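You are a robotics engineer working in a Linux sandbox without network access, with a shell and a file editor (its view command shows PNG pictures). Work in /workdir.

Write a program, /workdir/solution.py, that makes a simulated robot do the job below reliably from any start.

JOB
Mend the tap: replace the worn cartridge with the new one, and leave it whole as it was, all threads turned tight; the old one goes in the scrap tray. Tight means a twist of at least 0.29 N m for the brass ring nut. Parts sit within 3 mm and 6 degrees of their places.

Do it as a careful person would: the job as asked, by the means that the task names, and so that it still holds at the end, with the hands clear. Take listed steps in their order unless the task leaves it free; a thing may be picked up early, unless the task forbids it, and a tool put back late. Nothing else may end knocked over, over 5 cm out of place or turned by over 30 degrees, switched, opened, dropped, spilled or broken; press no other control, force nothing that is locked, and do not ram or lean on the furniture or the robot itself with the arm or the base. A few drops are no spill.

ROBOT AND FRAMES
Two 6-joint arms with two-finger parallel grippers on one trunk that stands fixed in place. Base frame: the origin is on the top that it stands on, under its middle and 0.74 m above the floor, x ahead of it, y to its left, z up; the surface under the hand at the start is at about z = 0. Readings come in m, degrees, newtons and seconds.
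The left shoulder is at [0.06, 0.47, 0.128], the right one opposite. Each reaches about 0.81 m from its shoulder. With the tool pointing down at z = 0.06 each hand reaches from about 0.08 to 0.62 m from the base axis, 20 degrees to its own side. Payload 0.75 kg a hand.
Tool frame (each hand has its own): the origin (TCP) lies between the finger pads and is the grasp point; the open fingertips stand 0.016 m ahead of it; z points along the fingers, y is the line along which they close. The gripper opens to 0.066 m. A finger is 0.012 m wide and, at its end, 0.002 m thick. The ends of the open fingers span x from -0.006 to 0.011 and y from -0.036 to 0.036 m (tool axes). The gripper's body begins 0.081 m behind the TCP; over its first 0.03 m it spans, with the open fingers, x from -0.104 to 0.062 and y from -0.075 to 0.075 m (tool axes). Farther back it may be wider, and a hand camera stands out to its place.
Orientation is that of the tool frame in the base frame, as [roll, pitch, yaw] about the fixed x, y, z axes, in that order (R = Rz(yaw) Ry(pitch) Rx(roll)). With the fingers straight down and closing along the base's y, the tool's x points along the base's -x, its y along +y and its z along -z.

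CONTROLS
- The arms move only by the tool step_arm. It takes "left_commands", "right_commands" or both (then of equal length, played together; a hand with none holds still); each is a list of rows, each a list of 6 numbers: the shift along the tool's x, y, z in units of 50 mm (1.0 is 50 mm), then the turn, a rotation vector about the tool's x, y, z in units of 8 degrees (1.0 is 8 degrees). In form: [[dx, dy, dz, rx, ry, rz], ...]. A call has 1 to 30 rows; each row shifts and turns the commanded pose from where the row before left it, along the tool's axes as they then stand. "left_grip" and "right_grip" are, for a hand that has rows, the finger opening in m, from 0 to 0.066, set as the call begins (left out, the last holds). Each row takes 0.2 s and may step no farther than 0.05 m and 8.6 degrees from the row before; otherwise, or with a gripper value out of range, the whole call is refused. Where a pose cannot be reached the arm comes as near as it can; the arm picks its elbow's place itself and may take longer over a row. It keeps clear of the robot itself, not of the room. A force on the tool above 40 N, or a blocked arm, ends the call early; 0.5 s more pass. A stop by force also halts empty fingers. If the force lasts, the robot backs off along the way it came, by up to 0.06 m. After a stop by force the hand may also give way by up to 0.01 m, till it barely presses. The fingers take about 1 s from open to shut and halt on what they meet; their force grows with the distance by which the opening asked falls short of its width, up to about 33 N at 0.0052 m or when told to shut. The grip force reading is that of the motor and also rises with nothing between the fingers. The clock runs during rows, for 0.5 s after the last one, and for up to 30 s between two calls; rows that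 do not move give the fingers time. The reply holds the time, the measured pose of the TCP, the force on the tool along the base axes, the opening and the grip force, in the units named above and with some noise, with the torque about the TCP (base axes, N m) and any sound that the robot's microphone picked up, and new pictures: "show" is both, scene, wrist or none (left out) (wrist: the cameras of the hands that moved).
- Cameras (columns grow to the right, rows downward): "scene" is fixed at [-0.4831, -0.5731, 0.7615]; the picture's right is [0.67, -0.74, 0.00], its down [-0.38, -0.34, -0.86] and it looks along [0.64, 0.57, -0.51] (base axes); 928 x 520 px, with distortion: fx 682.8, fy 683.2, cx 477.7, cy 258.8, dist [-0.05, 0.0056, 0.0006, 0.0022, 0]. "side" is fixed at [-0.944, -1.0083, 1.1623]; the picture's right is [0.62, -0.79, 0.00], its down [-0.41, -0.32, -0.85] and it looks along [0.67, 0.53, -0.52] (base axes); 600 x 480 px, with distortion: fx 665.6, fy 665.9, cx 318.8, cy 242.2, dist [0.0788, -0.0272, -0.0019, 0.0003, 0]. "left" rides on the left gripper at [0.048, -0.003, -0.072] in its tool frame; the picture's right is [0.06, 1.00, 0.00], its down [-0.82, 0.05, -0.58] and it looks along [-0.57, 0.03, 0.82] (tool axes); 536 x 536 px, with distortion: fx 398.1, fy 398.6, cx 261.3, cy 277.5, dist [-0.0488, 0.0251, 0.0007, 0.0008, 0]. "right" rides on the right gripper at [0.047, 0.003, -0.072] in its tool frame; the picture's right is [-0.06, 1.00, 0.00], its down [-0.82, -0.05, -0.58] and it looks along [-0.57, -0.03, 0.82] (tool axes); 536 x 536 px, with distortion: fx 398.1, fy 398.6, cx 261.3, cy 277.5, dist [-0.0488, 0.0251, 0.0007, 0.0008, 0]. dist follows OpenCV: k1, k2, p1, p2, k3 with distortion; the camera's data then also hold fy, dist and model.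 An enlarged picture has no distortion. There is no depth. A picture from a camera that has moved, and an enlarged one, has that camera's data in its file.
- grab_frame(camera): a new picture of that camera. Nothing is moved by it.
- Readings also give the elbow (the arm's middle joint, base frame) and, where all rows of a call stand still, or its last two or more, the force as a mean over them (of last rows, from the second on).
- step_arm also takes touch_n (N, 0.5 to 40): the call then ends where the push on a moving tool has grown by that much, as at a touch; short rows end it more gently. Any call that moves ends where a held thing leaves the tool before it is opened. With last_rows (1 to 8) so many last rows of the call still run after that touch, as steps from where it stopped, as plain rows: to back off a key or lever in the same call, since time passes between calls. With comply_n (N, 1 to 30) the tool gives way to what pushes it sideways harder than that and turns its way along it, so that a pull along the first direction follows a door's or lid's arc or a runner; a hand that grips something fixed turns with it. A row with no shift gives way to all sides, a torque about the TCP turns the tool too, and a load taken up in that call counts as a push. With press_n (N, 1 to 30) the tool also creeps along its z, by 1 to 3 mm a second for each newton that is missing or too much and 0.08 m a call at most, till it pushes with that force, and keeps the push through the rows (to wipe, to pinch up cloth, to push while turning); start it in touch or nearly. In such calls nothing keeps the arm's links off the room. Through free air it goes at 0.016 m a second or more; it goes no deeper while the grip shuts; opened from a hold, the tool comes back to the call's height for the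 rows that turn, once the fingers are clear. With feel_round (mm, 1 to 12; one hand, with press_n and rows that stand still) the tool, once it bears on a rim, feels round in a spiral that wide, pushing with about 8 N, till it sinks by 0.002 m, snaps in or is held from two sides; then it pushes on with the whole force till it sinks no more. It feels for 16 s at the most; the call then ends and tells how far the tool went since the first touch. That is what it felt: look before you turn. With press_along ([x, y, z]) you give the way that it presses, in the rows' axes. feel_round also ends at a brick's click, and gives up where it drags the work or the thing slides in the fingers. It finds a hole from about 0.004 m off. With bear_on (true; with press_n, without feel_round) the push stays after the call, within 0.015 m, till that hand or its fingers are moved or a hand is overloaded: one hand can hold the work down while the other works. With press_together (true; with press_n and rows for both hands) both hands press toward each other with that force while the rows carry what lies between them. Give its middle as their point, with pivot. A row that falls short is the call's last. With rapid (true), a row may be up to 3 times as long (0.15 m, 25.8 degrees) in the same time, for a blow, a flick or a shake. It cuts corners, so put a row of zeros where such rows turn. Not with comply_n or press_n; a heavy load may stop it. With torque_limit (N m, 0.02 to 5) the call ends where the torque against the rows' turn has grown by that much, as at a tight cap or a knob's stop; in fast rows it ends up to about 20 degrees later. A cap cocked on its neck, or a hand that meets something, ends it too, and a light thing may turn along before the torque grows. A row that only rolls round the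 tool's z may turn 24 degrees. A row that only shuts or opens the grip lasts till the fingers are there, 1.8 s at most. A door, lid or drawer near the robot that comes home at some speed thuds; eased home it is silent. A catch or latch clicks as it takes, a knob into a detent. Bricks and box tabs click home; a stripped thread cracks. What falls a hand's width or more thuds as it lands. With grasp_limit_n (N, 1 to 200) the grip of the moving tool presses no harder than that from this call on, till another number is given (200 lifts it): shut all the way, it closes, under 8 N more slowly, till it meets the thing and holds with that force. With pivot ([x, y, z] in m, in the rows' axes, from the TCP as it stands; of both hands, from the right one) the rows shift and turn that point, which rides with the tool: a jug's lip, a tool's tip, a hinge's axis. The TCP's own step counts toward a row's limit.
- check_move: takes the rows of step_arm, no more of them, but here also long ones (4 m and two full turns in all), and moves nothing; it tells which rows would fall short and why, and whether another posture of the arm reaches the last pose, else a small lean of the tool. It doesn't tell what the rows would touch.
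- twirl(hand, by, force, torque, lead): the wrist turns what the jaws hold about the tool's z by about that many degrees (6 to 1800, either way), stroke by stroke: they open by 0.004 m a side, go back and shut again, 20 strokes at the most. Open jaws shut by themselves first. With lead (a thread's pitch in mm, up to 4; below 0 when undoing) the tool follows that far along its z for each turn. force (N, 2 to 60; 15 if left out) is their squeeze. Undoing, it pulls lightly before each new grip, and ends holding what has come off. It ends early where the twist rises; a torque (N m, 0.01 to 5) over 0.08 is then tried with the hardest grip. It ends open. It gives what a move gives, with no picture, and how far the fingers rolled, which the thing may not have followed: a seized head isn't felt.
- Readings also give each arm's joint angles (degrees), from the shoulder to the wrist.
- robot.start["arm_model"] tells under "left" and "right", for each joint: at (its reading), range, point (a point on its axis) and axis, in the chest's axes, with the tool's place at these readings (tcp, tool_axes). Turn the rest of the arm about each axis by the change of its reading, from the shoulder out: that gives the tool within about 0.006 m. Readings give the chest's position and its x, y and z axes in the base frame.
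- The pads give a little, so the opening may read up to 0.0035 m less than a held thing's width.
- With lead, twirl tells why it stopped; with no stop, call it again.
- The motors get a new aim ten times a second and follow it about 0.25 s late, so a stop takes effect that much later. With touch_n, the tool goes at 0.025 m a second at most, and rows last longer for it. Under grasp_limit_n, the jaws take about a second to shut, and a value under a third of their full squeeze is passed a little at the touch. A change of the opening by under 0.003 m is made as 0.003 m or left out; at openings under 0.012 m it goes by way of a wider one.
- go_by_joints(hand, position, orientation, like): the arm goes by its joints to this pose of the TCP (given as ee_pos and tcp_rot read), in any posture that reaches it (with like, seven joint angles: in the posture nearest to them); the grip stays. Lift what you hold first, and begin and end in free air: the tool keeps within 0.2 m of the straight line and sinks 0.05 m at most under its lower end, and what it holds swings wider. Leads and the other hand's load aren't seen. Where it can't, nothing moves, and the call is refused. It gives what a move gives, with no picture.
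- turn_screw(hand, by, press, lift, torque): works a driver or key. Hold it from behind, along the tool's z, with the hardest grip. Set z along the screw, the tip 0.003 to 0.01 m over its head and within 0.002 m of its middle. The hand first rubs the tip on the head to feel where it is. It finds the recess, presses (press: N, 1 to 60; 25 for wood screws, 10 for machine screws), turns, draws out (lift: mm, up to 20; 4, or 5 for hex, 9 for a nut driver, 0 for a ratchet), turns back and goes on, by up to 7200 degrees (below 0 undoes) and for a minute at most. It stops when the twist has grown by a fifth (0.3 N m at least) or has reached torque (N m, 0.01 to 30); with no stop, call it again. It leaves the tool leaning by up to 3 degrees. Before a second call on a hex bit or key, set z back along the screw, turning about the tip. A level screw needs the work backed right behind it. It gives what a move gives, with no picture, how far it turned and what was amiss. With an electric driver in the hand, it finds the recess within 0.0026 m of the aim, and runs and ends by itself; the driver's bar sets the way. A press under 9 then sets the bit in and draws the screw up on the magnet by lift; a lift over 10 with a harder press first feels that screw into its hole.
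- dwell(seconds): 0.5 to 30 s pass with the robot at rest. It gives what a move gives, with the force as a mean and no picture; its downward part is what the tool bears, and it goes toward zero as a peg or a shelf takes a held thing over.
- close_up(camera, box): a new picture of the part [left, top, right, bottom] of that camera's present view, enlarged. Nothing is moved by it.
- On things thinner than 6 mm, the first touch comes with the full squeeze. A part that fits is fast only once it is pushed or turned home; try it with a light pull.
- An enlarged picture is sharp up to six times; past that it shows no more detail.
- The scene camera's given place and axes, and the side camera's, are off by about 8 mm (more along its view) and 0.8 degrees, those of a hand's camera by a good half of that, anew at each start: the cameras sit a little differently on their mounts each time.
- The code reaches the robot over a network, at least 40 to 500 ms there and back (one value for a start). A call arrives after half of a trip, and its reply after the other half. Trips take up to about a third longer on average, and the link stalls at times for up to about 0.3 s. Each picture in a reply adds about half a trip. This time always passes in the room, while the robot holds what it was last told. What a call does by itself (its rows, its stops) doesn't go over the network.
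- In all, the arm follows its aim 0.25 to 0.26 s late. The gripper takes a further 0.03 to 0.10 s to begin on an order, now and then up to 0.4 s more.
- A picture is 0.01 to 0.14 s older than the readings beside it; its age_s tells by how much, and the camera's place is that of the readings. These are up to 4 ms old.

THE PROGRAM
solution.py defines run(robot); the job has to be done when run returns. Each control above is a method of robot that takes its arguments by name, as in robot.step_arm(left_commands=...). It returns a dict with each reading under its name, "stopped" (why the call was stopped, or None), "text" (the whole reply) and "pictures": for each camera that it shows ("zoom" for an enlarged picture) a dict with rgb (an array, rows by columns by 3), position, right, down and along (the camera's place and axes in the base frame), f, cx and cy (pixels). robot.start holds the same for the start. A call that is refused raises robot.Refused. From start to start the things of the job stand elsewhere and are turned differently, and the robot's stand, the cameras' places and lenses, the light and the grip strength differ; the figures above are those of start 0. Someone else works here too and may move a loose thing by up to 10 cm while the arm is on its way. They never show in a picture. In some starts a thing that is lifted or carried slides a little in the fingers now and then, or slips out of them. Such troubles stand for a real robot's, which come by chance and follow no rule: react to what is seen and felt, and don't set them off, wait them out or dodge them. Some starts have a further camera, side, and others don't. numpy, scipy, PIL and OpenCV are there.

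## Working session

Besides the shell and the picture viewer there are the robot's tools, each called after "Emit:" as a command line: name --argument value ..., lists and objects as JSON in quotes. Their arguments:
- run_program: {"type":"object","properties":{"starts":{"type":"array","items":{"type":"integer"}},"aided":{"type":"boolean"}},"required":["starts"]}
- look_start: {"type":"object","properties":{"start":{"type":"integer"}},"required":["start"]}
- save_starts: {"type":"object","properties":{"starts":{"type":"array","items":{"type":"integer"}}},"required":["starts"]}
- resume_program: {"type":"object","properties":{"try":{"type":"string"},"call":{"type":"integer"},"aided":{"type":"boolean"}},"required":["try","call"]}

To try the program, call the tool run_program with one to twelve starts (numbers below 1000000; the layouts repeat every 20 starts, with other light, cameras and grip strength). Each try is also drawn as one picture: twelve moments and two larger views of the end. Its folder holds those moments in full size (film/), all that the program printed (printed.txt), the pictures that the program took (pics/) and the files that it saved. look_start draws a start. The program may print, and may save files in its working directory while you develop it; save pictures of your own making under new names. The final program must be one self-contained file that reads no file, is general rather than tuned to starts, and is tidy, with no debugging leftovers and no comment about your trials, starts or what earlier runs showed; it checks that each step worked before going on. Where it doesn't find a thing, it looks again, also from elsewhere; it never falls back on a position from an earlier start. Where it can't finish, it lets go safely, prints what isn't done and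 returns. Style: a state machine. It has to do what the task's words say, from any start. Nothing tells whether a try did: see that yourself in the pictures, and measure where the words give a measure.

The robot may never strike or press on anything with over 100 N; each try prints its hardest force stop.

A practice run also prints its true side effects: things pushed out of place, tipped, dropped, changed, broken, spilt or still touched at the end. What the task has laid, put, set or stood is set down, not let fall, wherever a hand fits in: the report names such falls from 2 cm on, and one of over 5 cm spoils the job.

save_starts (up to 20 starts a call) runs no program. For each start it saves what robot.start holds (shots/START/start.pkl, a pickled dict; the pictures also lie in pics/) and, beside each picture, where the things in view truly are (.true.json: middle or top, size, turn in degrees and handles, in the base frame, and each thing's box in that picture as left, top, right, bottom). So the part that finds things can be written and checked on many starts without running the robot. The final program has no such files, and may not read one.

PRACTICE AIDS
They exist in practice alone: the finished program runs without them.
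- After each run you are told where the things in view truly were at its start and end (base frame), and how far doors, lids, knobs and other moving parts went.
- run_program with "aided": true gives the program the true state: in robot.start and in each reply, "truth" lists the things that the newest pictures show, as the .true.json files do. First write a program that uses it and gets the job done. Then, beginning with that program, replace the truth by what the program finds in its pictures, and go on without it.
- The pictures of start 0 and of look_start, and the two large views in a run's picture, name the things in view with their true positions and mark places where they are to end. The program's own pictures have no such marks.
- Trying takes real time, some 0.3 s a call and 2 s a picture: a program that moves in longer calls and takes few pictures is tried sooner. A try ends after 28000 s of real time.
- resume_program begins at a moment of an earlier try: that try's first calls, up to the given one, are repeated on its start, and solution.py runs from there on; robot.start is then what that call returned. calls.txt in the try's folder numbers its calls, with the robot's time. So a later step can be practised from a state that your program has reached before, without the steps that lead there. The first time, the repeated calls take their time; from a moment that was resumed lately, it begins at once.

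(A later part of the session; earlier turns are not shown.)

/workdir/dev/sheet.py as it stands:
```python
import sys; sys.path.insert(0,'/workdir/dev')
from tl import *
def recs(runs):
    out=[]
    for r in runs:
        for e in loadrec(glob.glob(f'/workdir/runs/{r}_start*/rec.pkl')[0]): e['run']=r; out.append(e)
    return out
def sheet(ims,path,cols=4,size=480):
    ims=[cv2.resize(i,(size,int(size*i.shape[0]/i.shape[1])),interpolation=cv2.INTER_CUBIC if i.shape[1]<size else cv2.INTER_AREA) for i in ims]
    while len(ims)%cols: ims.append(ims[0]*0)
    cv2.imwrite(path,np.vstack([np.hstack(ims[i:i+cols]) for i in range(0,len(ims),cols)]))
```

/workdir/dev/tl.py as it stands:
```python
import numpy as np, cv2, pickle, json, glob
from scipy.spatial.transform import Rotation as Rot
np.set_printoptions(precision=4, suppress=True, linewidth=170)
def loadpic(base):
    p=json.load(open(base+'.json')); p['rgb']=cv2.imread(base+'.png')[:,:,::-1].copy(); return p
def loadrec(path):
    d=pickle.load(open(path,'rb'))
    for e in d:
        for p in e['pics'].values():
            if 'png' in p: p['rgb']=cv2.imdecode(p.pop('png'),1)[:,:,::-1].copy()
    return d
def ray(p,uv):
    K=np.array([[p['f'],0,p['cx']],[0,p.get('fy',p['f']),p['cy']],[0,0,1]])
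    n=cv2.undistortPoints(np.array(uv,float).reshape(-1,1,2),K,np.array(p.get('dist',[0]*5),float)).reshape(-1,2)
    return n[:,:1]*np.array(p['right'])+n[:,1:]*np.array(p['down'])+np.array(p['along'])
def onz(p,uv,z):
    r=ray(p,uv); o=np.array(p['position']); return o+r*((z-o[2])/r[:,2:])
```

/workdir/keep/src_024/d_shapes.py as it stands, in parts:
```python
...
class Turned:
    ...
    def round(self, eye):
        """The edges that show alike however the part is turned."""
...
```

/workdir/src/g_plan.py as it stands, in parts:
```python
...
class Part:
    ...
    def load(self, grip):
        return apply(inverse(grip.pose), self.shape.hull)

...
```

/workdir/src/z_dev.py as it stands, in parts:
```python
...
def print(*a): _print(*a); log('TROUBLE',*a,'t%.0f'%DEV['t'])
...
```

```bash
cd /workdir; cat src/d_shapes.py src/f_room.py
```

```text
# ---------------------------------------------------------------- shapes

YAWS = np.arange(24) * 15 * DEG


def drum(radius, bottom, top):
    """Corner points of a cylinder about z."""
    return np.array([radius * toward(yaw) + UP * z for yaw in YAWS[::2] for z in (bottom, top)])


def brick(low, high):
    return grid(*zip(low, high)).astype(float)


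def glints(normals, points, eye, up):
    """Whether polished faces with these normals mirror the room rather than the table."""
    sight = unit(eye - points)
    facing = (normals * sight).sum(-1)
    return (facing > 0.05) & (2 * facing * (normals @ up) - sight @ up > -0.15)


class Turned:
    """A part that is round about its z axis, with the origin at its foot; sizes are given in mm.

    `solids` are the cylinders (radius, bottom, top) that it fills; `rims` are its circular outlines and `creases`
    the circles that also show against the part itself, both as (radius, height). It comes to rest at `tilts`
    (degrees about its x), and drops into these rests by itself when it is let go at one of the `tips`.
    """

    def __init__(self, colour, solids, rims, creases, tilts=(0, 90, 180), tips=(6, 12, 96, 102)):
        self.colour = colour
        self.solids, self.rims, self.creases = (np.array(rows, float) / 1000 for rows in (solids, rims, creases))
        self.radius, self.height = self.solids[:, 0].max(), self.solids[:, 2].max()
        self.middle = UP * self.height / 2
        self.pieces = [drum(*solid) for solid in self.solids if solid[2] - solid[1] > 0.002]
        self.tilts, self.tips = tilts, tips

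    @property
    def hull(self):
        return np.concatenate(self.pieces)

    def lowest(self, pose):
        return apply(pose, self.hull)[:, 2].min()

    def resting(self, axes):
        """Its pose with these axes on the table, the middle over the origin."""
        pose = frame(-axes @ self.middle, axes)
        return raised(pose, -self.lowest(pose))

    def rests(self):
        """Axes for the ways in which it comes to rest on the table."""
        return [turn([tilt * DEG, 0, 0]) for tilt in self.tilts]

    def strewn(self, turns, point):
        """Its poses on a surface at the point, with each of these axes and at all headings."""
        return [upright(point, yaw) @ self.resting(axes) for axes in turns for yaw in self.headings(axes)]

    def releases(self):
        """The poses in which it may be let go, the most upright first."""
        return [self.resting(turn([side * tilt * DEG, 0, 0]))
                for tilt in sorted(self.tilts + self.tips) for side in ((1, -1) if tilt % 180 else (1,))]

    def spins(self, pose):
        """Whether it is the same to the hand from every heading."""
        return lean_of(pose) < 5 * DEG

    def aliases(self, pose):
        """The poses that are the same as this one, with x about level."""
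        if self.spins(pose):
            return pose @ nudges(yaw=YAWS)
        return pose @ nudges(yaw=np.arctan2(-pose[2, 0], pose[2, 1]) + np.array([0, 12, -12, 24, -24, 36, -36]) * DEG)

    def perches(self):
        """Axes for the ways in which it may hang on the tap."""
        return [turn([roll * DEG, 0, 0]) for roll in range(0, 51, 10)]

    def headings(self, axes):
        """The yaws that cover how it may be turned when it lies with these axes."""
        return span(0 if self.spins(axes) else 176 * DEG, 8 * DEG / max(np.sin(lean_of(axes)), 0.2))

    def hides(self, points, eye, margin=0.0):
        return np.any([behind_cylinder(points, eye, radius + margin, bottom - margin, top + margin)
                       for radius, bottom, top in self.solids], axis=0)

    def borders(self, eye, up):
        """The points of its rims that show against the background."""
        edges = sum((circle_edges(eye, radius, height, self.colour) for radius, height in self.rims), NO_EDGES)
        return self.skyline(edges, eye)

    def skyline(self, edges, eye):
        beyond = edges.points + 0.0005 * edges.normals
        return edges.only(~self.hides(beyond + unit(beyond - eye), eye))

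    def outline(self, eye, up):
        """The edges that show from the eye; `up` is the way up in its own frame."""
        edges = sum((circle_edges(eye, *crease, ANY) for crease in self.creases), self.borders(eye, up))
        for radius, bottom, top in self.solids:
            if top - bottom > 0.009 and (self.colour != ANY or abs(up[2]) < 0.7):
                edges += self.skyline(flank_edges(eye, radius, bottom + 0.001, top - 0.001, self.colour), eye)
        return edges.only(~self.hides(edges.points, eye, -0.0004))

    def seen_in(self, base, pose):
        """Its outline at a pose, as a model whose own frame is `base`."""
        within = inverse(base) @ pose
        return lambda eye: self.outline(apply(inverse(within), eye), pose[2, :3]).moved(within)


class Polished(Turned):
    """A chrome part, whose rims show where a face beside them glints."""

    def borders(self, eye, up):
        edges = sum((circle_edges(eye, radius, height, ANY) for radius, height in self.rims), NO_EDGES)
        ends = UP * np.sign(edges.points[:, 2:] - self.height / 2)
        sides = unit(edges.points * [1, 1, 0])
        return edges.only(glints(ends, edges.points, eye, up) | glints(sides, edges.points, eye, up))


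class Lever(Polished):
    """A round hub with a flat handle toward -x."""

    HANDLE = frame([-0.0605, 0, 0.025], turn([0, 8 * DEG, 0]))
    HALF = np.array([0.0365, 0.0097, 0.0027])

    def __init__(self, *sizes):
        super().__init__(*sizes, tips=(28, 35, 42, 97, 104))
        self.middle = np.array([-0.025, 0, 0.017])
        self.pieces.append(apply(self.HANDLE, self.HALF * grid(span(1, 0.5), (-1, 1), (-1, 1))))

    def rests(self):
        sides = [turn([side * np.pi / 2, 0, 0]) @ turn(UP * side * 8.5 * DEG) for side in (1, -1)]
        return [np.eye(3), *sides, turn([0, 4 * DEG, 0]) @ turn([np.pi, 0, 0])]

    def perches(self):
        return [turn([0, pitch * DEG, 0]) @ turn([roll * DEG, 0, 0])
                for pitch in range(-24, 37, 12) for roll in (-20, 0, 20)]

    def headings(self, axes):
        return span(176 * DEG, 8 * DEG)

    def spins(self, pose):
        return False

    def aliases(self, pose):
        return pose[None]

    def borders(self, eye, up):
        hub = super().borders(eye, up)
        hub = hub.only((hub.points[:, 0] > -0.012) | (abs(hub.points[:, 1]) > 0.013) | (hub.points[:, 2] < 0.01))
        eye, up = apply(inverse(self.HANDLE), eye), up @ self.HANDLE[:3, :3]
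        handle, (length, across, thick) = NO_EDGES, np.diag(self.HALF)
        for face, side in ((thick, across), (-thick, across), (across, thick), (-across, thick)):
            if glints(unit(face), face, eye, up):
                for edge in (side, -side):
                    handle += line_edges(eye, face + edge - 0.85 * length, face + edge + 0.85 * length, edge, 24, ANY)
                handle += line_edges(eye, face - length - 0.6 * side, face - length + 0.6 * side, -length, 4, ANY)
        return hub + handle.moved(self.HANDLE)


CARTRIDGE = [(17.5, 0, 36), (16.5, 36, 37), (12, 37, 56), (11, 56, 57), (4.8, 57, 75)]
SHAPES = {
    "worn cartridge": Turned(ANY, CARTRIDGE, [(17.4, 1), (17.4, 36), (11.8, 56)], [(4.8, 74)], (0, 90), (6, 12)),
    "new cartridge": Turned(BLUE, CARTRIDGE, [(17.4, 6), (17.4, 36), (11.8, 56)], [(4.8, 74)], (0, 90), (6, 12)),
    "ring nut": Turned(YELLOW, [(24.2, 0, 19.3), (23.4, 19.3, 20)], [(24.2, 0.5), (24.1, 19.3), (23.4, 20)],
                       [(12.4, 20), (23.4, 20), (21, 0)]),
    "white ring": Turned(PALE, [(20.6, 0, 9)], [(20.6, 0.5), (20.6, 8.5)], [(12.1, 8.7), (12.1, 0.3)], (0, 90),
                         (20, 40)),
    "dome": Polished(ANY, [(27.3, 0, 34), (25.4, 34, 36.6), (21.5, 36.6, 39)], [(21.5, 39), (25.5, 36.6), (27.2, 0)],
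                     [(12.7, 39), (25.5, 0)]),
    "lever": Lever(ANY, [(23.8, 0, 24.5), (21, 24.5, 27)], [(21, 27), (23.6, 24.5), (23.6, 0)], [(8.2, 27), (7, 0)]),
    "button": Turned(RED, [(6.9, 0, 6), (10.7, 6, 15.3), (9.5, 15.3, 16)],
                     [(10.7, 7), (10.7, 15.2), (9.5, 16), (6.8, 0.5)], [(6.7, 0), (10.5, 6)], (0, 53, 90, 180)),
}
ROUGHNESS = 0.0004      # how far the parts' true outlines are from these shapes

PLATE = (0.055, 0.062, 0.018)
SPOUT = ((-0.128, -0.019, 0.04), (0, 0.019, 0.085))
COLLAR_TOP, BUTTON_TOP = 0.111, 0.1745
TRAY = (0.065, 0.055, 0.03)
TRAY_FLOOR = 0.004
LEAFLET = (0.0965, 0.21, 0.265)
LEAFLET_RIDGE = 0.028


def tap_outline(eye):
    """The whole tap's foot plate and button; its spout points toward -x."""
    plate = slab_edges(eye, PLATE, 0.006, PALE)
    hidden = behind_cylinder(plate.points, eye, 0.031, 0.02, 0.14) | behind_box(plate.points, eye, *SPOUT) \
        | behind_cylinder(plate.points, eye, 0.026, 0.14, 0.168) \
        | behind_box(plate.points, eye, (-0.1, -0.015, 0.15), (0, 0.015, 0.177))
    rim = circle_edges(eye, 0.011, BUTTON_TOP, RED)
    return plate.only(~hidden) + rim.only(((eye - rim.points)[:, :2] * rim.points[:, :2]).sum(1) < 5e-5)


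def tap_with_spout(eye):
    """The tap's outline with the sides of its spout, which tell how it is turned."""
    return sum((line_edges(eye, [-0.06, side * 0.015, 0.066], [-0.12, side * 0.015, 0.081], [0, side, 0], 24, PALE)
                for side in (-1, 1)), tap_outline(eye))


def tray_outline(eye):
    edges = slab_edges(eye, TRAY, 0.014, YELLOW)
    return edges.only(edges.kinds == YELLOW)


def leaflet_outline(eye):
    """The printed face of the standing leaflet, which looks toward -x."""
    depth, width, height = LEAFLET
    corners = np.array([[-depth, -width, 0], [-depth, width, 0], [LEAFLET_RIDGE, width, height],
                        [LEAFLET_RIDGE, -width, height]])
    return sum((line_edges(eye, 0.93 * a + 0.07 * b, 0.07 * a + 0.93 * b, a + b - 2 * corners.mean(0), 12, PALE)
                for a, b in zip(corners, np.roll(corners, -1, 0))), NO_EDGES)


# ---------------------------------------------------------------- finding things

def tap_under(view, button, yaws, tilt):
    """Score and pose of a tap whose button shows where that point does, for a view that may be off by `tilt`."""
    eye, top = view.pose[:3, 3], frame(UP * BUTTON_TOP)
    centres = [upright(eye + (button - eye) * depth, yaw) @ inverse(top)
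               for yaw in yaws for depth in 1 + span(tilt, 0.07)]
    tilts = span(tilt, 2 * DEG)
    _, pose = search(view, tap_with_spout, centres, top @ nudges(roll=tilts, pitch=tilts) @ inverse(top), 0.005)
    centres = [frame(unit(button - eye) * depth) @ pose for depth in span(0.012, 0.006)]
    tilts = span(2 * DEG, 0.7 * DEG)
    moves = top @ nudges(roll=tilts, pitch=tilts, yaw=span(6 * DEG, 2 * DEG)) @ inverse(top)
    return search(view, tap_with_spout, centres, moves, 0.002)


def find_leaflet(views):
    """The leaflet's pose that agrees best with all views, and its mean score in the best two."""
    def scores(poses, stride):
        return np.array([sweep(view, outline, poses, stride) for view in views])

    outline = leaflet_outline(np.array([-1.0, 0.0, 0.6]))
    poses = nudges(np.arange(-0.1, 0.8, 0.03), span(0.8, 0.03), yaw=span(100 * DEG, 10 * DEG))
    shifts = span(0.03, 0.0075)
    around = nudges(shifts, shifts, yaw=span(9 * DEG, 1.5 * DEG))
    poses = np.concatenate([pose @ around for pose in poses[np.argsort(-scores(poses, 0.025).sum(0))[:8]]])
    fine = scores(poses, 0.012)
    best = fine.sum(0).argmax()
    return poses[best], np.sort(fine[:, best])[-2:].mean()


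def find_part(view, shape, guess, doubt, tilt=0.7 * DEG, rise=0.002):
    """Fit and pose of a part that lies about as guessed, within `doubt` sideways."""
    pose = level = frame(apply(guess, shape.middle))
    outline = shape.seen_in(level, guess)
    if doubt > 0.005:
        yaws = span(0 if shape.spins(guess) else 12 * DEG, 2 * DEG)
        _, pose = search(view, outline, level @ nudges(yaw=yaws), nudges(span(doubt, 0.002), span(doubt, 0.002)), 0.002)
    shifts = span(min(doubt, 0.003), 0.0005)
    _, pose = search(view, outline, [pose], nudges(shifts, shifts, span(2 * rise, 0.001)), 0.0006)
    spread = spread_of((0.003, 0.003, rise), (tilt, tilt, 3 * DEG))
    fit = Fit(view, outline, at_height(pose, level[2, 3]), spread, pose, roughness=ROUGHNESS)
    return fit, upright(fit.pose[:3, 3], yaw_of(fit.pose)) @ inverse(level) @ guess


def make_out(views, shape, guesses, doubt, depth, tilt):
    """Share and pose of a part that lies like one of the guesses, within `doubt` sideways and `depth` in height.

    Each view proposes poses; those on which all views agree best are refined, by up to twice `tilt`, and fitted.
    """
    def best_of(views, pose, moves, stride):
        level = frame(apply(pose, shape.middle))
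        outline, poses = shape.seen_in(level, pose), level @ moves
        outlines = [outline(view.pose[:3, 3] - level[:3, 3]).sparse() for view in views]
        scores = sum(sweep(view, edges, poses, stride, 0.6) * len(edges) ** 0.5 for view, edges in zip(views, outlines))
        return scores.max(), poses[scores.argmax()] @ inverse(level) @ pose

    def leading(scored, count):
        """The best poses, so many of each tilt."""
        tilts = {}
        for _, pose in sorted(scored, key=lambda each: -each[0]):
            tilts.setdefault(round(tilt_of(pose) / (25 * DEG)), []).append(pose)
        return [pose for poses in tilts.values() for pose in poses[:count]]

    stride, agreed, fitted = min(0.004, shape.radius / 4), [], []
    sideways, near = nudges(span(doubt, stride), span(doubt, stride)), span(stride, stride / 2)
    for view in views:
        for pose in leading((best_of([view], guess, sideways, stride) for guess in guesses), 6):
            sight = apply(pose, shape.middle) - view.pose[:3, 3]
            moves = [frame(sight * rise / sight[2]) @ nudges(near, near) for rise in span(depth, stride / 2)]
            agreed.append(best_of(views, pose, np.concatenate(moves), stride / 2))
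    near, tilts = span(0.0015, 0.0015), span(tilt, 4 * DEG)
    for pose in leading(agreed, 4):
        for _ in range(2):
            _, pose = best_of(views, pose, nudges(near, near, near, tilts, tilts, span(4 * DEG, 4 * DEG)), 0.0015)
        fits = [find_part(view, shape, pose, 0.003, 2 * DEG, 0.001)[0] for view in views]
        fitted.append((sum(fit.support for fit in fits), np.mean([fit.share for fit in fits]), pose))
    return max(fitted, key=lambda each: each[0])[1:]


def find_held(view, shape, tool, taken):
    """Share and pose of a held part, and whether it has slid or turned between the pads from its pose `taken`."""
    pads, fitted = tool @ frame(PAD), []
    for reach, stride, swings in ((0.003, 0.0005, (0,)), (0.012, 0.001, span(28 * DEG, 4 * DEG))):
        shifts, slid = span(reach, stride), len(swings) > 1
        spread = spread_of((0.002, 0.0004, 0.002), np.array([0.3, 2 if slid else 1, 2]) * DEG)
        for swing in nudges(pitch=swings):
            outline = shape.seen_in(pads, pads @ swing @ inverse(pads) @ taken)
            _, start = search(view, outline, [pads], nudges(x=shifts, z=shifts), stride + 0.0001)
            fit = Fit(view, outline, start if slid else pads, spread, start, roughness=ROUGHNESS / 2)
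            change = step_of(inverse(pads) @ fit.pose @ swing)
            merit = fit.share - slid * (0.135 + 4 * norm(change[:3]) + 0.1 * norm(change[3:]))
            fitted.append((merit, fit.share, fit.pose @ swing @ inverse(pads) @ taken, slid))
    return max(fitted, key=lambda each: each[0])[1:]


def find_tray(view, guess, doubt):
    """Score and pose of the tray within `doubt` of the guess."""
    shifts = span(doubt, 0.008)
    centres = guess @ nudges(yaw=span(90 * DEG, 9 * DEG))
    _, pose = search(view, tray_outline, centres, nudges(shifts, shifts), 0.008, 0.55)
    shifts = span(0.008, 0.002)
    return search(view, tray_outline, [pose], nudges(shifts, shifts, yaw=span(9 * DEG, 3 * DEG)), 0.003, 0.55)


# ---------------------------------------------------------------- the room: obstacles, free places and ways

SAFE_HEIGHT = 0.32


class Solid:
    """A convex obstacle with these corner points; for a hand it reaches down to the table."""

    def __init__(self, pose, points, margin=0.0):
        self.points = apply(pose, points)
        hull = ConvexHull(np.r_[self.points, self.points * [1, 1, 0] - 0.05 * UP])
        self.planes = np.unique(hull.equations.round(5), axis=0) - [0, 0, 0, margin]
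        self.low, self.high = hull.min_bound - margin, hull.max_bound + margin

    def distances(self, points, limit):
        """How far each point is from it, up to the limit."""
        near = ((points > self.low - limit) & (points < self.high + limit)).all(-1)
        distances = np.full(near.shape, limit)
        distances[near] = (points[near] @ self.planes[:, :3].T + self.planes[:, 3]).max(-1)
        return distances


@lru_cache(maxsize=32)
def hand_points(opening):
    """Points on the fingers, their rail, the camera's bracket and the wrist, in the tool frame."""
    fingers = [(x, side * (opening / 2 + y), TIP - 0.076 * s) for s in np.linspace(0, 1, 7) for side in (-1, 1)
               for x in (-0.003 - 0.028 * s, 0.0094 + 0.015 * s) for y in (0.008 * s, 0.002 + 0.034 * s)]
    return np.r_[fingers, grid(span(0.035, 0.035), span(0.078, 0.02), (-0.075, -0.13)),
                 grid(np.linspace(-0.115, 0.065, 10), span(0.03, 0.03), (-0.068, -0.15)),
                 grid((0.04, 0.065), span(0.03, 0.03), (-0.058,)), grid((-0.04, 0.04), (-0.04, 0.04), (-0.2,))]


def clears_table(tools, opening):
    """Whether fingertips, body and camera stay off the table, by more the farther they are from the tips."""
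    points = np.r_[hand_points(opening)[:56], grid((-0.104, 0.062), (-0.075, 0.075), (-0.081,)), [[0.065, 0, -0.058]]]
    return (tools[..., 2, :3] @ points.T + tools[..., 2, 3:] > 0.001 + 0.07 * (TIP - points[:, 2])).all(-1)


def round_about(position, pose):
    """The pose, which is given for the origin, at that position and at all headings."""
    return [upright(position, yaw) @ pose for yaw in YAWS]


def vantages(arm, point, distance, back, rolls=(0, -45, 45, -90, 90)):
    """Tool poses from which the camera sees the point; the hand leans where the point is far."""
    return [hand_down(point, arm.chain.bearing(point), lean * DEG) @ upright(0, -roll * DEG) @ frame([back, 0, -distance])
            for lean in (0, 10, 20, 30, 40, 50) for roll in rolls]


class Room:
    """What stands on the table, where the table is bare, and how a hand gets about."""

    CELL = 0.01

    def __init__(self, arms):
        pole = frame(UP * 0.07, turn([0, -19 * DEG, 0]))
        self.solids = {"robot": [Solid(frame(), drum(0.058, 0, 0.045)), Solid(frame(), drum(0.046, 0, 0.095)),
                                 Solid(pole, drum(0.029, 0, 0.6))]}
        for arm in arms:
            base = at_height(frame(arm.chain.shoulder), 0)
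            self.solids["robot"] += [Solid(base, drum(0.118, 0, 0.02)), Solid(base, drum(0.077, 0, 0.17)),
                                     Solid(base, brick((-0.22, -0.06, 0), (0, 0.06, 0.06)))]
        self.cells = grid(np.arange(-0.3, 0.7, self.CELL), span(0.8, self.CELL), (0.0,))
        self.free = np.zeros(len(self.cells))
        self.charted, self.wall = False, np.inf

    def set_tap(self, tap):
        pieces = (brick(-np.array(PLATE) * [1, 1, 0], PLATE), brick(*SPOUT), drum(0.029, 0, COLLAR_TOP))
        self.solids["tap"] = [Solid(tap, piece) for piece in pieces]

    def set_leaflet(self, pose):
        depth, width, height = LEAFLET
        corners = np.r_[grid((-depth, depth), (-width, width), (0,)), grid((LEAFLET_RIDGE,), (-width, width), (height,))]
        self.solids["leaflet"] = [Solid(pose, corners, 0.012)]

    def set_tray(self, pose):
        x, y, z = TRAY
        pieces = [brick((-x, -y, 0), (x, y, TRAY_FLOOR))]
        for side in (-1, 1):
            pieces += [brick((-x, side * y, 0), (x, side * (y - 0.008), z)),
                       brick((side * x, -y, 0), (side * (x - 0.008), y, z))]
        self.solids["tray"] = [Solid(pose, piece) for piece in pieces]

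    def set_part(self, part):
        self.solids[part.name] = [Solid(part.pose, piece) for piece in part.shape.pieces]

    def mask(self, view):
        """Rule out the parts of a picture that known things cover."""
        for name, solids in self.solids.items():
            for solid in solids if name != "wall" else ():
                view.hide(solid.points, 0.005)

    def chart(self, views, tap):
        """Note how far round each cell the table is bare: most views show it in the tint that it has round the tap.

        Whatever lies beyond the table's far edge is taken for a wall.
        """
        votes = np.zeros(len(self.cells))
        near = self.cells[abs(np.linalg.norm(self.cells - tap[:3, 3], axis=1) - 0.18) < 0.09]
        for view in views:
            self.mask(view)
            pixels, (alike, other) = view.pixels(self.cells)[:, None], view.against(near)
            votes += (view.shows(pixels) * view.sample(alike - 0.9 * other.astype(np.float32), pixels))[:, 0]
        rows = np.unique(self.cells[:, 0])
        free = cv2.distanceTransform((votes > 0.05).reshape(len(rows), -1).astype(np.uint8), cv2.DIST_L2, 5) * self.CELL
        self.wall = max([tap[0, 3] + 0.35, *(rows[(free > 0.035).sum(1) > 10] + 0.03)])
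        self.solids["wall"] = [Solid(frame(), brick((self.wall, -2, 0), (2, 2, 2)))]
        self.free, self.charted = free.ravel(), True

    def rule_out(self, point):
        self.free = np.minimum(self.free, np.linalg.norm(self.cells - point * [1, 1, 0], axis=1) - 0.03)

    def strays(self, view, shape):
        """Points where the view shows something of the shape's size that is not one of the known things."""
        self.mask(view)
        return view.blobs(view.against(self.cells[self.free > 0.01])[1], 0.7 * shape.radius, 2 * shape.radius)

    def distances(self, points, skip=(), limit=0.03):
        """How far each point is from the nearest obstacle, up to the limit."""
        distances = np.full(points.shape[:-1], limit)
        low, high = points.reshape(-1, 3).min(0) - limit, points.reshape(-1, 3).max(0) + limit
        for solid in (solid for name, solids in self.solids.items() if name not in skip for solid in solids):
            if (solid.high > low).all() and (solid.low < high).all():
                distances = np.minimum(distances, solid.distances(points, limit))
        return distances

    def sees(self, eye, point):
        """Whether nothing known stands between the eye and a point in the open."""
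        room = self.distances(point)
        return room < 0 or self.distances(np.linspace(point, eye, 16)[1:]).min() > min(room, 0.012)

    def clearances(self, arm, tools, opening, load=NO_POINTS, skip=()):
        """The room left round hand, forearm and load at each tool pose."""
        points = np.r_[hand_points(opening), load]
        return self.distances(np.array([np.r_[apply(tool, points), arm.chain.forearm(tool)] for tool in tools]),
                              skip).min(1)

    def ranked(self, arm, tools, opening, load=NO_POINTS, skip=(), need=0.008, back=0.05):
        """Those of the tool poses that the arm gets to from `back` behind them, the roomiest and plainest first."""
        tools = [tool for tool in tools if max(map(arm.chain.stretch, (raised(tool, back), backed(tool, back)))) < 0.97]
        if tools:
            gaps = np.minimum(self.clearances(arm, tools, opening, load, skip),
                              self.clearances(arm, [backed(tool, back) for tool in tools], opening, NO_POINTS, skip))
            costs = [0.004 * abs(arm.chain.roll(tool)) + 0.04 * lean_of(tool) for tool in tools] - gaps
            yield from (tools[i] for i in np.argsort(costs)
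                        if gaps[i] > need and arm.reaches(tools[i]) and arm.reaches(backed(tools[i], back)))

    def best(self, *args, **options):
        return next(self.ranked(*args, **options), None)

    def places(self, radius, cost, skip=()):
        """Bare places for a part of that radius, a little apart and the cheapest first."""
        cells = self.cells[self.free > radius + 0.016]
        cells = cells[self.distances(cells, skip, 0.1) > radius + 0.032]
        cells = cells[np.argsort([cost(cell) for cell in cells])]
        while len(cells):
            yield cells[0]
            cells = cells[np.linalg.norm(cells - cells[0], axis=1) > 0.019]

    def routes(self, chain, start, target):
        """Ways up, across and down: the low ones first, then the high ones, then those drawn in toward the shoulder."""
        level = max(start[2, 3], target[2, 3])
        if not self.charted and apart(start, target) > 0.15:
            level = max(level, SAFE_HEIGHT)
        heights = np.arange(level, 0.38, 0.02)
        if self.charted:
            heights = np.r_[heights, np.arange(level, min(start[2, 3], target[2, 3]), -0.03)]
        for stretch in (0.95, 0.65, 0.5):
            for height in heights:
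                ends = [at_height(end, height) for end in (start, target)]
                inner = [chain.drawn_in(end, stretch) for end in ends] if stretch < 0.9 else []
                yield [start, chain.drawn_in(ends[0]), *inner, chain.drawn_in(ends[1]), target]

    @staticmethod
    def climbs(chain, end):
        """Ways from a pose up to the safe height that step aside first, the shortest first."""
        for step in sorted(grid(span(0.12, 0.04), span(0.12, 0.04), (0.0, 0.04, 0.1)), key=norm):
            aside = chain.drawn_in(frame(step) @ end)
            if norm(chain.wrist(aside)[:2]) > 0.16:
                yield [end, aside, chain.drawn_in(at_height(aside, SAFE_HEIGHT + 0.02))]

    def route(self, arm, target, opening=None):
        """The first clear way of the hand to the target, or None."""
        def clear(route):
            course = arm.chain.course(route, 0.015)
            lowest = [apply(tool, np.r_[load, [UP * TIP]])[:, 2].min() for tool in route[:1] + course]
            return min(lowest) > min(0.015, lowest[0] - 0.002) \
                and self.clearances(arm, course, width, load).min() > need

        def detours():
            up, down = (next(filter(clear, self.climbs(arm.chain, end)), None) for end in (start, target))
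            for stretch in (0.95, 0.65, 0.5) if up and down else ():
                yield up + [arm.chain.drawn_in(way[-1], stretch) for way in (up, down)] + down[::-1]

        start, load = arm.pose, arm.load
        width = arm.width if len(load) else max(arm.width, opening or 0)
        roomy = min(0.02, self.clearances(arm, [start, target], width, load).min() - 0.002)
        for need in (roomy, min(roomy, 0.006) - 0.002):
            for routes in (self.routes(arm.chain, start, target), detours()):
                for route in filter(clear, routes):
                    return route[1:]
        return None

    def travel(self, arm, target, opening=None):
        """Take the hand to the target; if it is empty, with that opening."""
        route = self.route(arm, target, opening)
        if route is None:
            raise Trouble(f"there is no clear way for the {arm.hand} hand")
        if len(arm.load):
            arm.move(*route, stride=0.02)
        else:
            arm.move(*route, stride=0.03, grip=opening)
```

```bash
cd /workdir; for s in 30 36 10; do echo "== $s"; grep -E "sight|errors" runs/029_start$s/log.txt | cut -c1-220; done; ls runs/029_start30
```

```text
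== 30
  sight left (0, 0.21, 0.05) 1.6 [ 70.5 154.1] -0.6
  sight left (-55, 0.16, 0.04) 0.6 [ 71.2 156.2] -0.4
  sight left (0, 0.15, 0.08) 0.2 [ 71.4 152.3] -0.3
  sight left (55, 0.16, 0.04) 0.2 [ 71.3 152.4] -0.3
  sight left (0, 0.19, 0.17) inf [ 71.3 152.4] -0.3
  sight left (0, 0.12, 0.26) inf [ 71.3 152.4] -0.3
  sight left (0, 0.14, 0.03) 0.3 [ 71.5 152.6] -0.1
  sight left (110, 0.14, 0.02) 0.4 [ 71.8 152.2] -0.0
  sight left (55, 0.125, 0) 0.8 [ 72.  152.1] 0.1
  sight left (-55, 0.125, 0) 0.1 [ 71.9 151.4] 0.1
  sight left (-110, 0.14, 0.02) 0.3 [ 71.8 150.9] 0.1
  sight left (0, 0.12, 0) 0.1 [ 71.8 150.8] 0.1
  sight right (0, 0.21, 0.05) 20.9 [ 73.  149.6] 0.6
  sight right (-55, 0.16, 0.04) 7.0 [ 76.5 148. ] 1.0
  sight right (0, 0.15, 0.08) 1.8 [ 76.1 149.6] 0.9
  sight right (55, 0.16, 0.04) 0.8 [ 74.2 149.3] 0.5
  sight right (0, 0.19, 0.17) 0.9 [ 73.9 148.7] 0.5
  sight right (0, 0.12, 0.26) 2.1 [ 74.4 148.4] 0.6
  sight right (0, 0.14, 0.03) 0.5 [ 74.4 148.1] 0.6
  lever yaw -1.0 errors [array([-0.5,  0.4,  0.1,  0.4, -0.9, -2.7, -0.1, -0.1,  0. ]), array([  1.2,   2.8, -13.6,  -2.1,   2.1,   0.7,  -0.1,   2.6,  -3.1])]
== 36
  sight left (0, 0.21, 0.05) 1.7 [ 68.2 150.7] 0.0
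  sight left (-55, 0.16, 0.04) 1.2 [ 68.1 154.5] -0.7
  sight left (0, 0.15, 0.08) 0.0 [ 68.9 148.5] -0.2
  sight left (55, 0.16, 0.04) 1.0 [ 68.1 150.6] -0.6
  sight left (0, 0.19, 0.17) inf [ 68.1 150.6] -0.6
  sight left (0, 0.12, 0.26) inf [ 68.1 150.6] -0.6
  sight left (0, 0.14, 0.03) 0.2 [ 68.2 150.4] -0.6
  sight left (110, 0.14, 0.02) 0.3 [ 68.3 149.5] -0.6
  sight left (55, 0.125, 0) 0.6 [ 68.5 149.5] -0.5
  sight left (-55, 0.125, 0) 0.3 [ 68.4 148.9] -0.5
  sight left (-110, 0.14, 0.02) 0.6 [ 68.3 148.2] -0.5
  sight left (0, 0.12, 0) 0.1 [ 68.3 148.1] -0.5
  sight right (0, 0.21, 0.05) 8.8 [ 68.4 149. ] -0.2
  sight right (-55, 0.16, 0.04) 6.6 [ 71.  147.9] 0.7
  sight right (0, 0.15, 0.08) 3.0 [ 71.2 148.1] 0.0
  sight right (55, 0.16, 0.04) 2.3 [ 69.9 148.7] -0.2
  sight right (0, 0.19, 0.17) 1.1 [ 71.3 147.7] 0.1
  sight right (0, 0.12, 0.26) 2.2 [ 70.8 147.4] -0.0
  sight right (0, 0.14, 0.03) 0.5 [ 71.  146.9] 0.0
  lever yaw -1.0 errors [array([-0.5,  0.6, -0. ,  2. ,  0.2,  1. , -0. , -0.2,  0.2]), array([ 0.9,  2.7, -9.7, -2.8,  3.9,  3.3, -0.1,  1.8, -1.8])]
== 10
  sight left (0, 0.21, 0.05) 1.0 [ 71.7 152.1] 0.6
  sight left (-55, 0.16, 0.04) 2.1 [ 70.3 164.8] -1.2
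  sight left (0, 0.15, 0.08) 0.8 [ 72.3 149.9] 0.2
  sight left (55, 0.16, 0.04) 0.5 [ 71.6 151.5] -0.0
  sight left (0, 0.19, 0.17) inf [ 71.6 151.5] -0.0
  sight left (0, 0.12, 0.26) inf [ 71.6 151.5] -0.0
  sight left (0, 0.14, 0.03) 0.2 [ 71.7 151.9] 0.0
  sight left (110, 0.14, 0.02) 0.4 [ 71.9 151.7] 0.1
  sight left (55, 0.125, 0) 0.4 [ 72.  151.1] 0.2
  sight left (-55, 0.125, 0) 0.2 [ 71.9 150.4] 0.2
  sight left (-110, 0.14, 0.02) 0.4 [ 71.9 149.7] 0.1
  sight left (0, 0.12, 0) 0.5 [ 71.9 149.8] 0.2
  sight right (0, 0.21, 0.05) 17.8 [ 72.8 148.4] 0.6
  sight right (-55, 0.16, 0.04) 3.6 [ 74.9 147.1] 0.7
  sight right (0, 0.15, 0.08) 2.0 [ 73.5 148.3] 0.4
  sight right (55, 0.16, 0.04) 1.8 [ 74.2 149.1] 0.6
  sight right (0, 0.19, 0.17) 2.0 [ 72.6 149.1] 0.3
  sight right (0, 0.12, 0.26) 3.0 [ 73.4 147.2] 0.4
  sight right (0, 0.14, 0.03) 0.6 [ 73.3 147.3] 0.4
  lever yaw -1.0 errors [array([-0.3,  0.6, -0.2,  0.4, -1. , -2.7, -0.1, -0. , -0.1]), array([ 1.1,  0.8, -1.5, -1.6, -1.9,  0.6, -0. ,  0. ,  1.1])]
calls.txt
film
film.png
log.txt
pics
printed.txt
rec.pkl
room.pkl
solution.py
```

```bash
cd /workdir; for r in runs/028_start* runs/029_start* runs/027_start*; do echo "$r: $(grep -E '^  sight' $r/log.txt | awk '{print $2}' | uniq -c | tr '\n' ' ') other-inf: $(grep -E '^  sight' $r/log.txt | tail -7 | grep -c inf)  ways: $(grep WAY $r/log.txt | awk '{print $2}' | sort | uniq -c | tr '\n' ' ')"; done
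```

```text
runs/028_start10:      12 left       7 right  other-inf: 0  ways:       1 left 
runs/028_start16:      12 left       7 right  other-inf: 0  ways:       7 left       1 right 
runs/028_start17:      12 left       7 right  other-inf: 0  ways:       9 left       1 right 
runs/028_start18:      12 left       7 right  other-inf: 0  ways:       6 left       1 right 
runs/028_start19:      12 left       7 right  other-inf: 0  ways:       6 left       1 right 
runs/028_start23:      12 left       7 right  other-inf: 0  ways:       8 left       1 right 
runs/028_start25:      12 left       7 right  other-inf: 0  ways:       7 left       1 right 
runs/029_start10:      12 left       7 right  other-inf: 0  ways:       6 left       1 right 
runs/029_start24:      12 left       7 right  other-inf: 0  ways:       7 left       1 right 
runs/029_start26:      12 left       7 right  other-inf: 0  ways:       7 left       1 right 
runs/029_start27:      12 left       7 right  other-inf: 0  ways:       7 left       1 right 
runs/029_start30:      12 left       7 right  other-inf: 0  ways:       1 right 
runs/029_start36:      12 left       7 right  other-inf: 0  ways:       2 right 
runs/029_start37:      12 left       7 right  other-inf: 0  ways:       7 left       1 right 
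runs/027_start10:  other-inf: 0  ways: grep: runs/027_start10/log.txt: No such file or directory
grep: runs/027_start10/log.txt: No such file or directory
grep: runs/027_start10/log.txt: No such file or directory
```

```bash
cd /workdir; cat dev/tloc.py | head -40; cat dev/smoke.py | head -30; python3 - <<'E'
import pickle
R=pickle.load(open('runs/029_start30/rec.pkl','rb'))
for r in R[:36]:
    print(r['n'],r['state'],r['hand'],len(r.get('fits',[])),[round(f[1],2) for f in r.get('fits',[])], (r['q']*57.3).round(0))
print([ (t['name'],t.get('centre'),t.get('yaw')) for t in R[12]['truth']])
E
```

```text
import sys,time,itertools
sys.path.insert(0,'/workdir/dev')
from crop import *
SEAT={'dome':0.1,'ring nut':0.103,'button':0.16,'lever':0.14,'white ring':0.123,'new cartridge':0.082,'worn cartridge':0.082}
ims=[]; rng=np.random.default_rng(0)
only=sys.argv[1].split(',')
for run in sys.argv[2:]:
    R=load(run)
    for part,es in itertools.groupby([e for e in R if e['state']=='dropped'],key=lambda e:e['part']):
        if only!=['all'] and part not in only: continue
        es=list(es)[:3]; t=true(es[0]); c=np.array(t['centre']); S=SHAPES[part]; views=[V(e) for e in es]; t0=time.time()
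        if c[2]>0.08:
            top=es[0]['tap'][:3,3]+UP*(SEAT[part]+S.height/2+0.012)
            G=[frame(top-apply(p,UP*S.height/2))@p for p in S.strewn(S.perches(),0)]
            share,P=make_out(views,S,G,0.02,0.02,4*DEG)
        else:
            p=c*[1,1,0]+np.r_[rng.uniform(-.01,.01,2),0.018*(t['foot_top_z'][0]>0.015)]; doubt=0.018+norm(S.middle[:2])
            share,P=make_out(views,S,S.strewn(S.rests(),p),doubt,0.014,0)
            if share<0.5:
                print(' (%.2f)'%share); share,P=make_out(views,S,S.strewn(S.rests(),p+UP*0.008),doubt,0.02,12*DEG)
        box=np.array([-0.0365,0,0.017]) if part=='lever' else S.middle
        print(run,part,'share %.2f'%share,'err',np.round((apply(P,box)-c)*1e3,1),'tilt %.0f true %d'%(tilt_of(P)/DEG,t['tilt']),'%.0fs'%(time.time()-t0),flush=True)
        for e in es: ims.append(crop(e,frame(),half=0.07 if part=='lever' else 0.045 if part!='button' else 0.025,size=320,point=c,outline=S.seen_in(frame(),P)))
        ims+= [ims[-1]*0]*(3-len(es))
sheet(ims,'/tmp/a.png',cols=6,size=320)
# runs solution.py against a frozen robot, to catch plain crashes
import pickle,runpy,os,signal
os.makedirs('/tmp/smoke',exist_ok=True); os.chdir('/tmp/smoke')
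st=pickle.load(open('/workdir/shots/0/start.pkl','rb'))
class R:
    start=st
    class Refused(Exception): pass
    def step_arm(s,**k): return dict(st,stopped=None)
    def grab_frame(s,camera): return dict(st)
signal.alarm(40); signal.signal(signal.SIGALRM,lambda *a:(print('ran 40 s'),os._exit(0)))
runpy.run_path('/workdir/solution.py')['run'](R())
1 look_round left 0 [] [ -0. -19.  90.  -0. 110.  -0.]
2 look_round left 0 [] [ 30. -19.  90.  -0. 109.   0.]
3 look_round left 0 [] [ 60. -20.  90.  -0. 109.   0.]
4 look_round left 0 [] [ 91. -18.  90.  -0. 110.   0.]
5 look_round right 0 [] [  0. -20.  90.  -0. 109.  -0.]
6 look_round right 0 [] [ 31. -19.  89.  -0. 109.   0.]
7 look_round right 0 [] [ 60. -20.  90.  -0. 109.  -0.]
8 look_round right 0 [] [ 90. -19.  91.  -0. 109.   0.]
9 find_tap left 1 [np.float64(1.0)] [ 94. -17.  90.  -1. 107.   0.]
10 calibrate left 2 [np.float64(0.99), np.float64(0.99)] [ 87. -16.  90.  -0. 106.  -0.]
11 calibrate left 2 [np.float64(0.96), np.float64(0.97)] [ 82. -11.  96.  -1.  96. -58.]
12 calibrate left 2 [np.float64(1.0), np.float64(1.0)] [ 88. -23. 108.  -0.  95.   3.]
13 calibrate left 2 [np.float64(0.97), np.float64(0.97)] [ 94. -11.  96.  -1.  96.  64.]
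14 calibrate left 2 [np.float64(0.99), np.float64(0.99)] [ 88. -13. 102.  -0.  92.   3.]
15 calibrate left 2 [np.float64(1.0), np.float64(1.0)] [ 91.  -6.  95.  -1.  92. 116.]
16 calibrate left 2 [np.float64(1.0), np.float64(1.0)] [88. -8. 99. -0. 89. 58.]
17 calibrate left 2 [np.float64(0.95), np.float64(0.95)] [ 88.  -7.  99.  -1.  89. -52.]
18 calibrate left 1 [np.float64(0.99)] [  85.   -6.   95.   -0.   92. -110.]
19 calibrate left 2 [np.float64(0.96), np.float64(0.96)] [ 88.  -8. 100.  -0.  88.   2.]
20 calibrate right 2 [np.float64(0.29), np.float64(0.69)] [89. 17. 60. -1. 84.  0.]
21 calibrate right 2 [np.float64(0.99), np.float64(1.0)] [92. 25. 57. -1. 81. 60.]
22 calibrate right 2 [np.float64(0.67), np.float64(0.67)] [88. 25. 56.  2. 91. -0.]
23 calibrate right 1 [np.float64(0.63)] [ 84.  23.  59.   3.  80. -59.]
24 calibrate right 2 [np.float64(0.66), np.float64(0.65)] [ 87.  20.  53.   2. 109.  -1.]
25 calibrate right 1 [np.float64(0.79)] [87. -2. 97.  2. 87. -1.]
26 calibrate right 2 [np.float64(0.82), np.float64(0.82)] [88. 21. 66.  2. 74. -1.]
27 take_stock right 0 [] [ 75. -22. 111.   2.  91.  -1.]
28 take_stock right 1 [np.float64(0.83)] [ 77.   9.  93.   2.  79. -62.]
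29 take_stock right 1 [np.float64(0.83)] [83.  5. 99.  2. 77. -0.]
30 take_stock right 1 [np.float64(0.83)] [ 89.  -2. 109.   1.  65.  62.]
31 take_stock left 0 [] [ 88.  -7.  92.  -1.  96. -47.]
32 take_off left 2 [np.float64(0.69), np.float64(0.19)] [88. -7. 97. -0. 91.  0.]
33 take_off left 1 [np.float64(0.94)] [88. -7. 97. -0. 91.  0.]
34 lay_down left 1 [np.float64(0.96)] [ 87. -20. 147.  -0.  54.  45.]
35 lay_down left 1 [np.float64(0.97)] [ 87. -21. 148.  -0.  54.  45.]
36 take_off left 1 [np.float64(0.66)] [ 88.  -7. 105.  -1.  83. -90.]
[('new cartridge', [0.101, -0.023, 0.038], 1.0), ('chrome dome', [0.07, 0.15, 0.12], -90.0), ('tap lever', [0.033, 0.15, 0.157], -90.0), ('red index button', [0.07, 0.15, 0.168], -90.0), ('scrap tray', None, -54.0), ('tap leaflet', [0.29, 0.335, 0.133], -101.0), ('scrap tray', [0.119, -0.186, 0.015], -54.0)]
```

```bash
cd /workdir; cat dev/show.py; cat dev/crop.py; python3 dev/show.py -4 029_start30: 20 21 22 23 24 25 26 19
```

```text
# show.py RUN n1 n2 ... [-z] : hand pictures of a run with the fits drawn
import sys,glob,pickle
sys.path.insert(0,'/workdir/dev')
from tl import loadrec
from sheet import sheet
for f in ('a_geo','b_cam','c_arm','d_shapes'): exec(open(f'/workdir/src/{f}.py').read())
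def load(run): return loadrec(glob.glob(f'/workdir/runs/{run}*/rec.pkl')[0])
def V(e):
    v=View(e['pics']['p']); v.pose=e['tool']@e['mount']; hide_fingers(v,e['mount'],e['width']); return v
def draw(e,outline=None,pose=None,k=2):
    v=V(e); im=cv2.resize(v.rgb[:,:,::-1].astype(np.uint8),None,fx=k,fy=k,interpolation=cv2.INTER_CUBIC)
    for P,s in ([(pose,0)] if pose is not None else e.get('fits',[])[-1:]):
        o=outline or (SHAPES[e['part']].seen_in(P,P) if e['part'] else tap_outline)
        E=o(apply(inverse(P),v.pose[:3,3]))
        for p in v.pixels(apply(P,E.points)): cv2.circle(im,tuple(np.round((p+0.5)*k-0.5).astype(int)),2,(0,255,0),-1)
    cv2.putText(im,'%d %s %s %s'%(e['n'],e['state'],e['part'],['%.2f'%s for _,s in e.get('fits',[])]),(5,30),0,1,(0,255,255),2)
    return im
if __name__=='__main__':
    ims=[]; a=sys.argv[1:]; size=480; cols=4
    if a[0].startswith('-'): cols=int(a.pop(0)[1:]); size=min(1072,1920//cols)
    for x in a:
        if '_' in x or len(x)==3 and x[0]=='0' or x.endswith(':'): R=load(x.rstrip(':'))
        else: ims.append(draw(R[int(x)-1]))
    sheet(ims,'/tmp/a.png',cols=min(cols,len(ims)),size=size)
# crop.py RUN: n n ... : enlarged crops round the true place of the part
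import sys
sys.path.insert(0,'/workdir/dev')
from show import *
TN={'worn cartridge':'worn cartridge','new cartridge':'new cartridge','ring nut':'brass ring nut','white ring':'white','dome':'chrome dome','lever':'tap lever','button':'red index button'}
def true(e):
    return next((t for t in e['truth'] or [] if TN[e['part']] in t['name'] and 'centre' in t),None)
def crop(e,P=None,half=0.07,size=480,point=None,outline=None):
    v=V(e); c=np.array(true(e)['centre']) if point is None else point
    u=v.pixels(c); r=half*v.scale(c); k=size/2/r
    A=np.array([[k,0,size/2-k*u[0]],[0,k,size/2-k*u[1]]])
    im=cv2.warpAffine(v.rgb[:,:,::-1].astype(np.uint8),A,(size,size),flags=cv2.INTER_CUBIC)
    if P is not None:
        E=(outline or SHAPES[e['part']].seen_in(P,P))(apply(inverse(P),v.pose[:3,3]))
        for p in v.pixels(apply(P,E.points)): cv2.circle(im,tuple(np.round(A@np.r_[p,1]).astype(int)),1,(0,255,0),-1)
    cv2.putText(im,'%d %s'%(e['n'],e['part']),(5,20),0,0.6,(0,255,255),1)
    return im
if __name__=='__main__':
    ims=[]
    for x in sys.argv[1:]:
        if x.endswith(':'): R=load(x[:-1])
        else: e=R[int(x)-1]; ims.append(crop(e,half=0.07 if e['part']=='lever' else 0.045 if e['part']!='button' else 0.025))
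    sheet(ims,'/tmp/a.png',cols=4,size=480)
```

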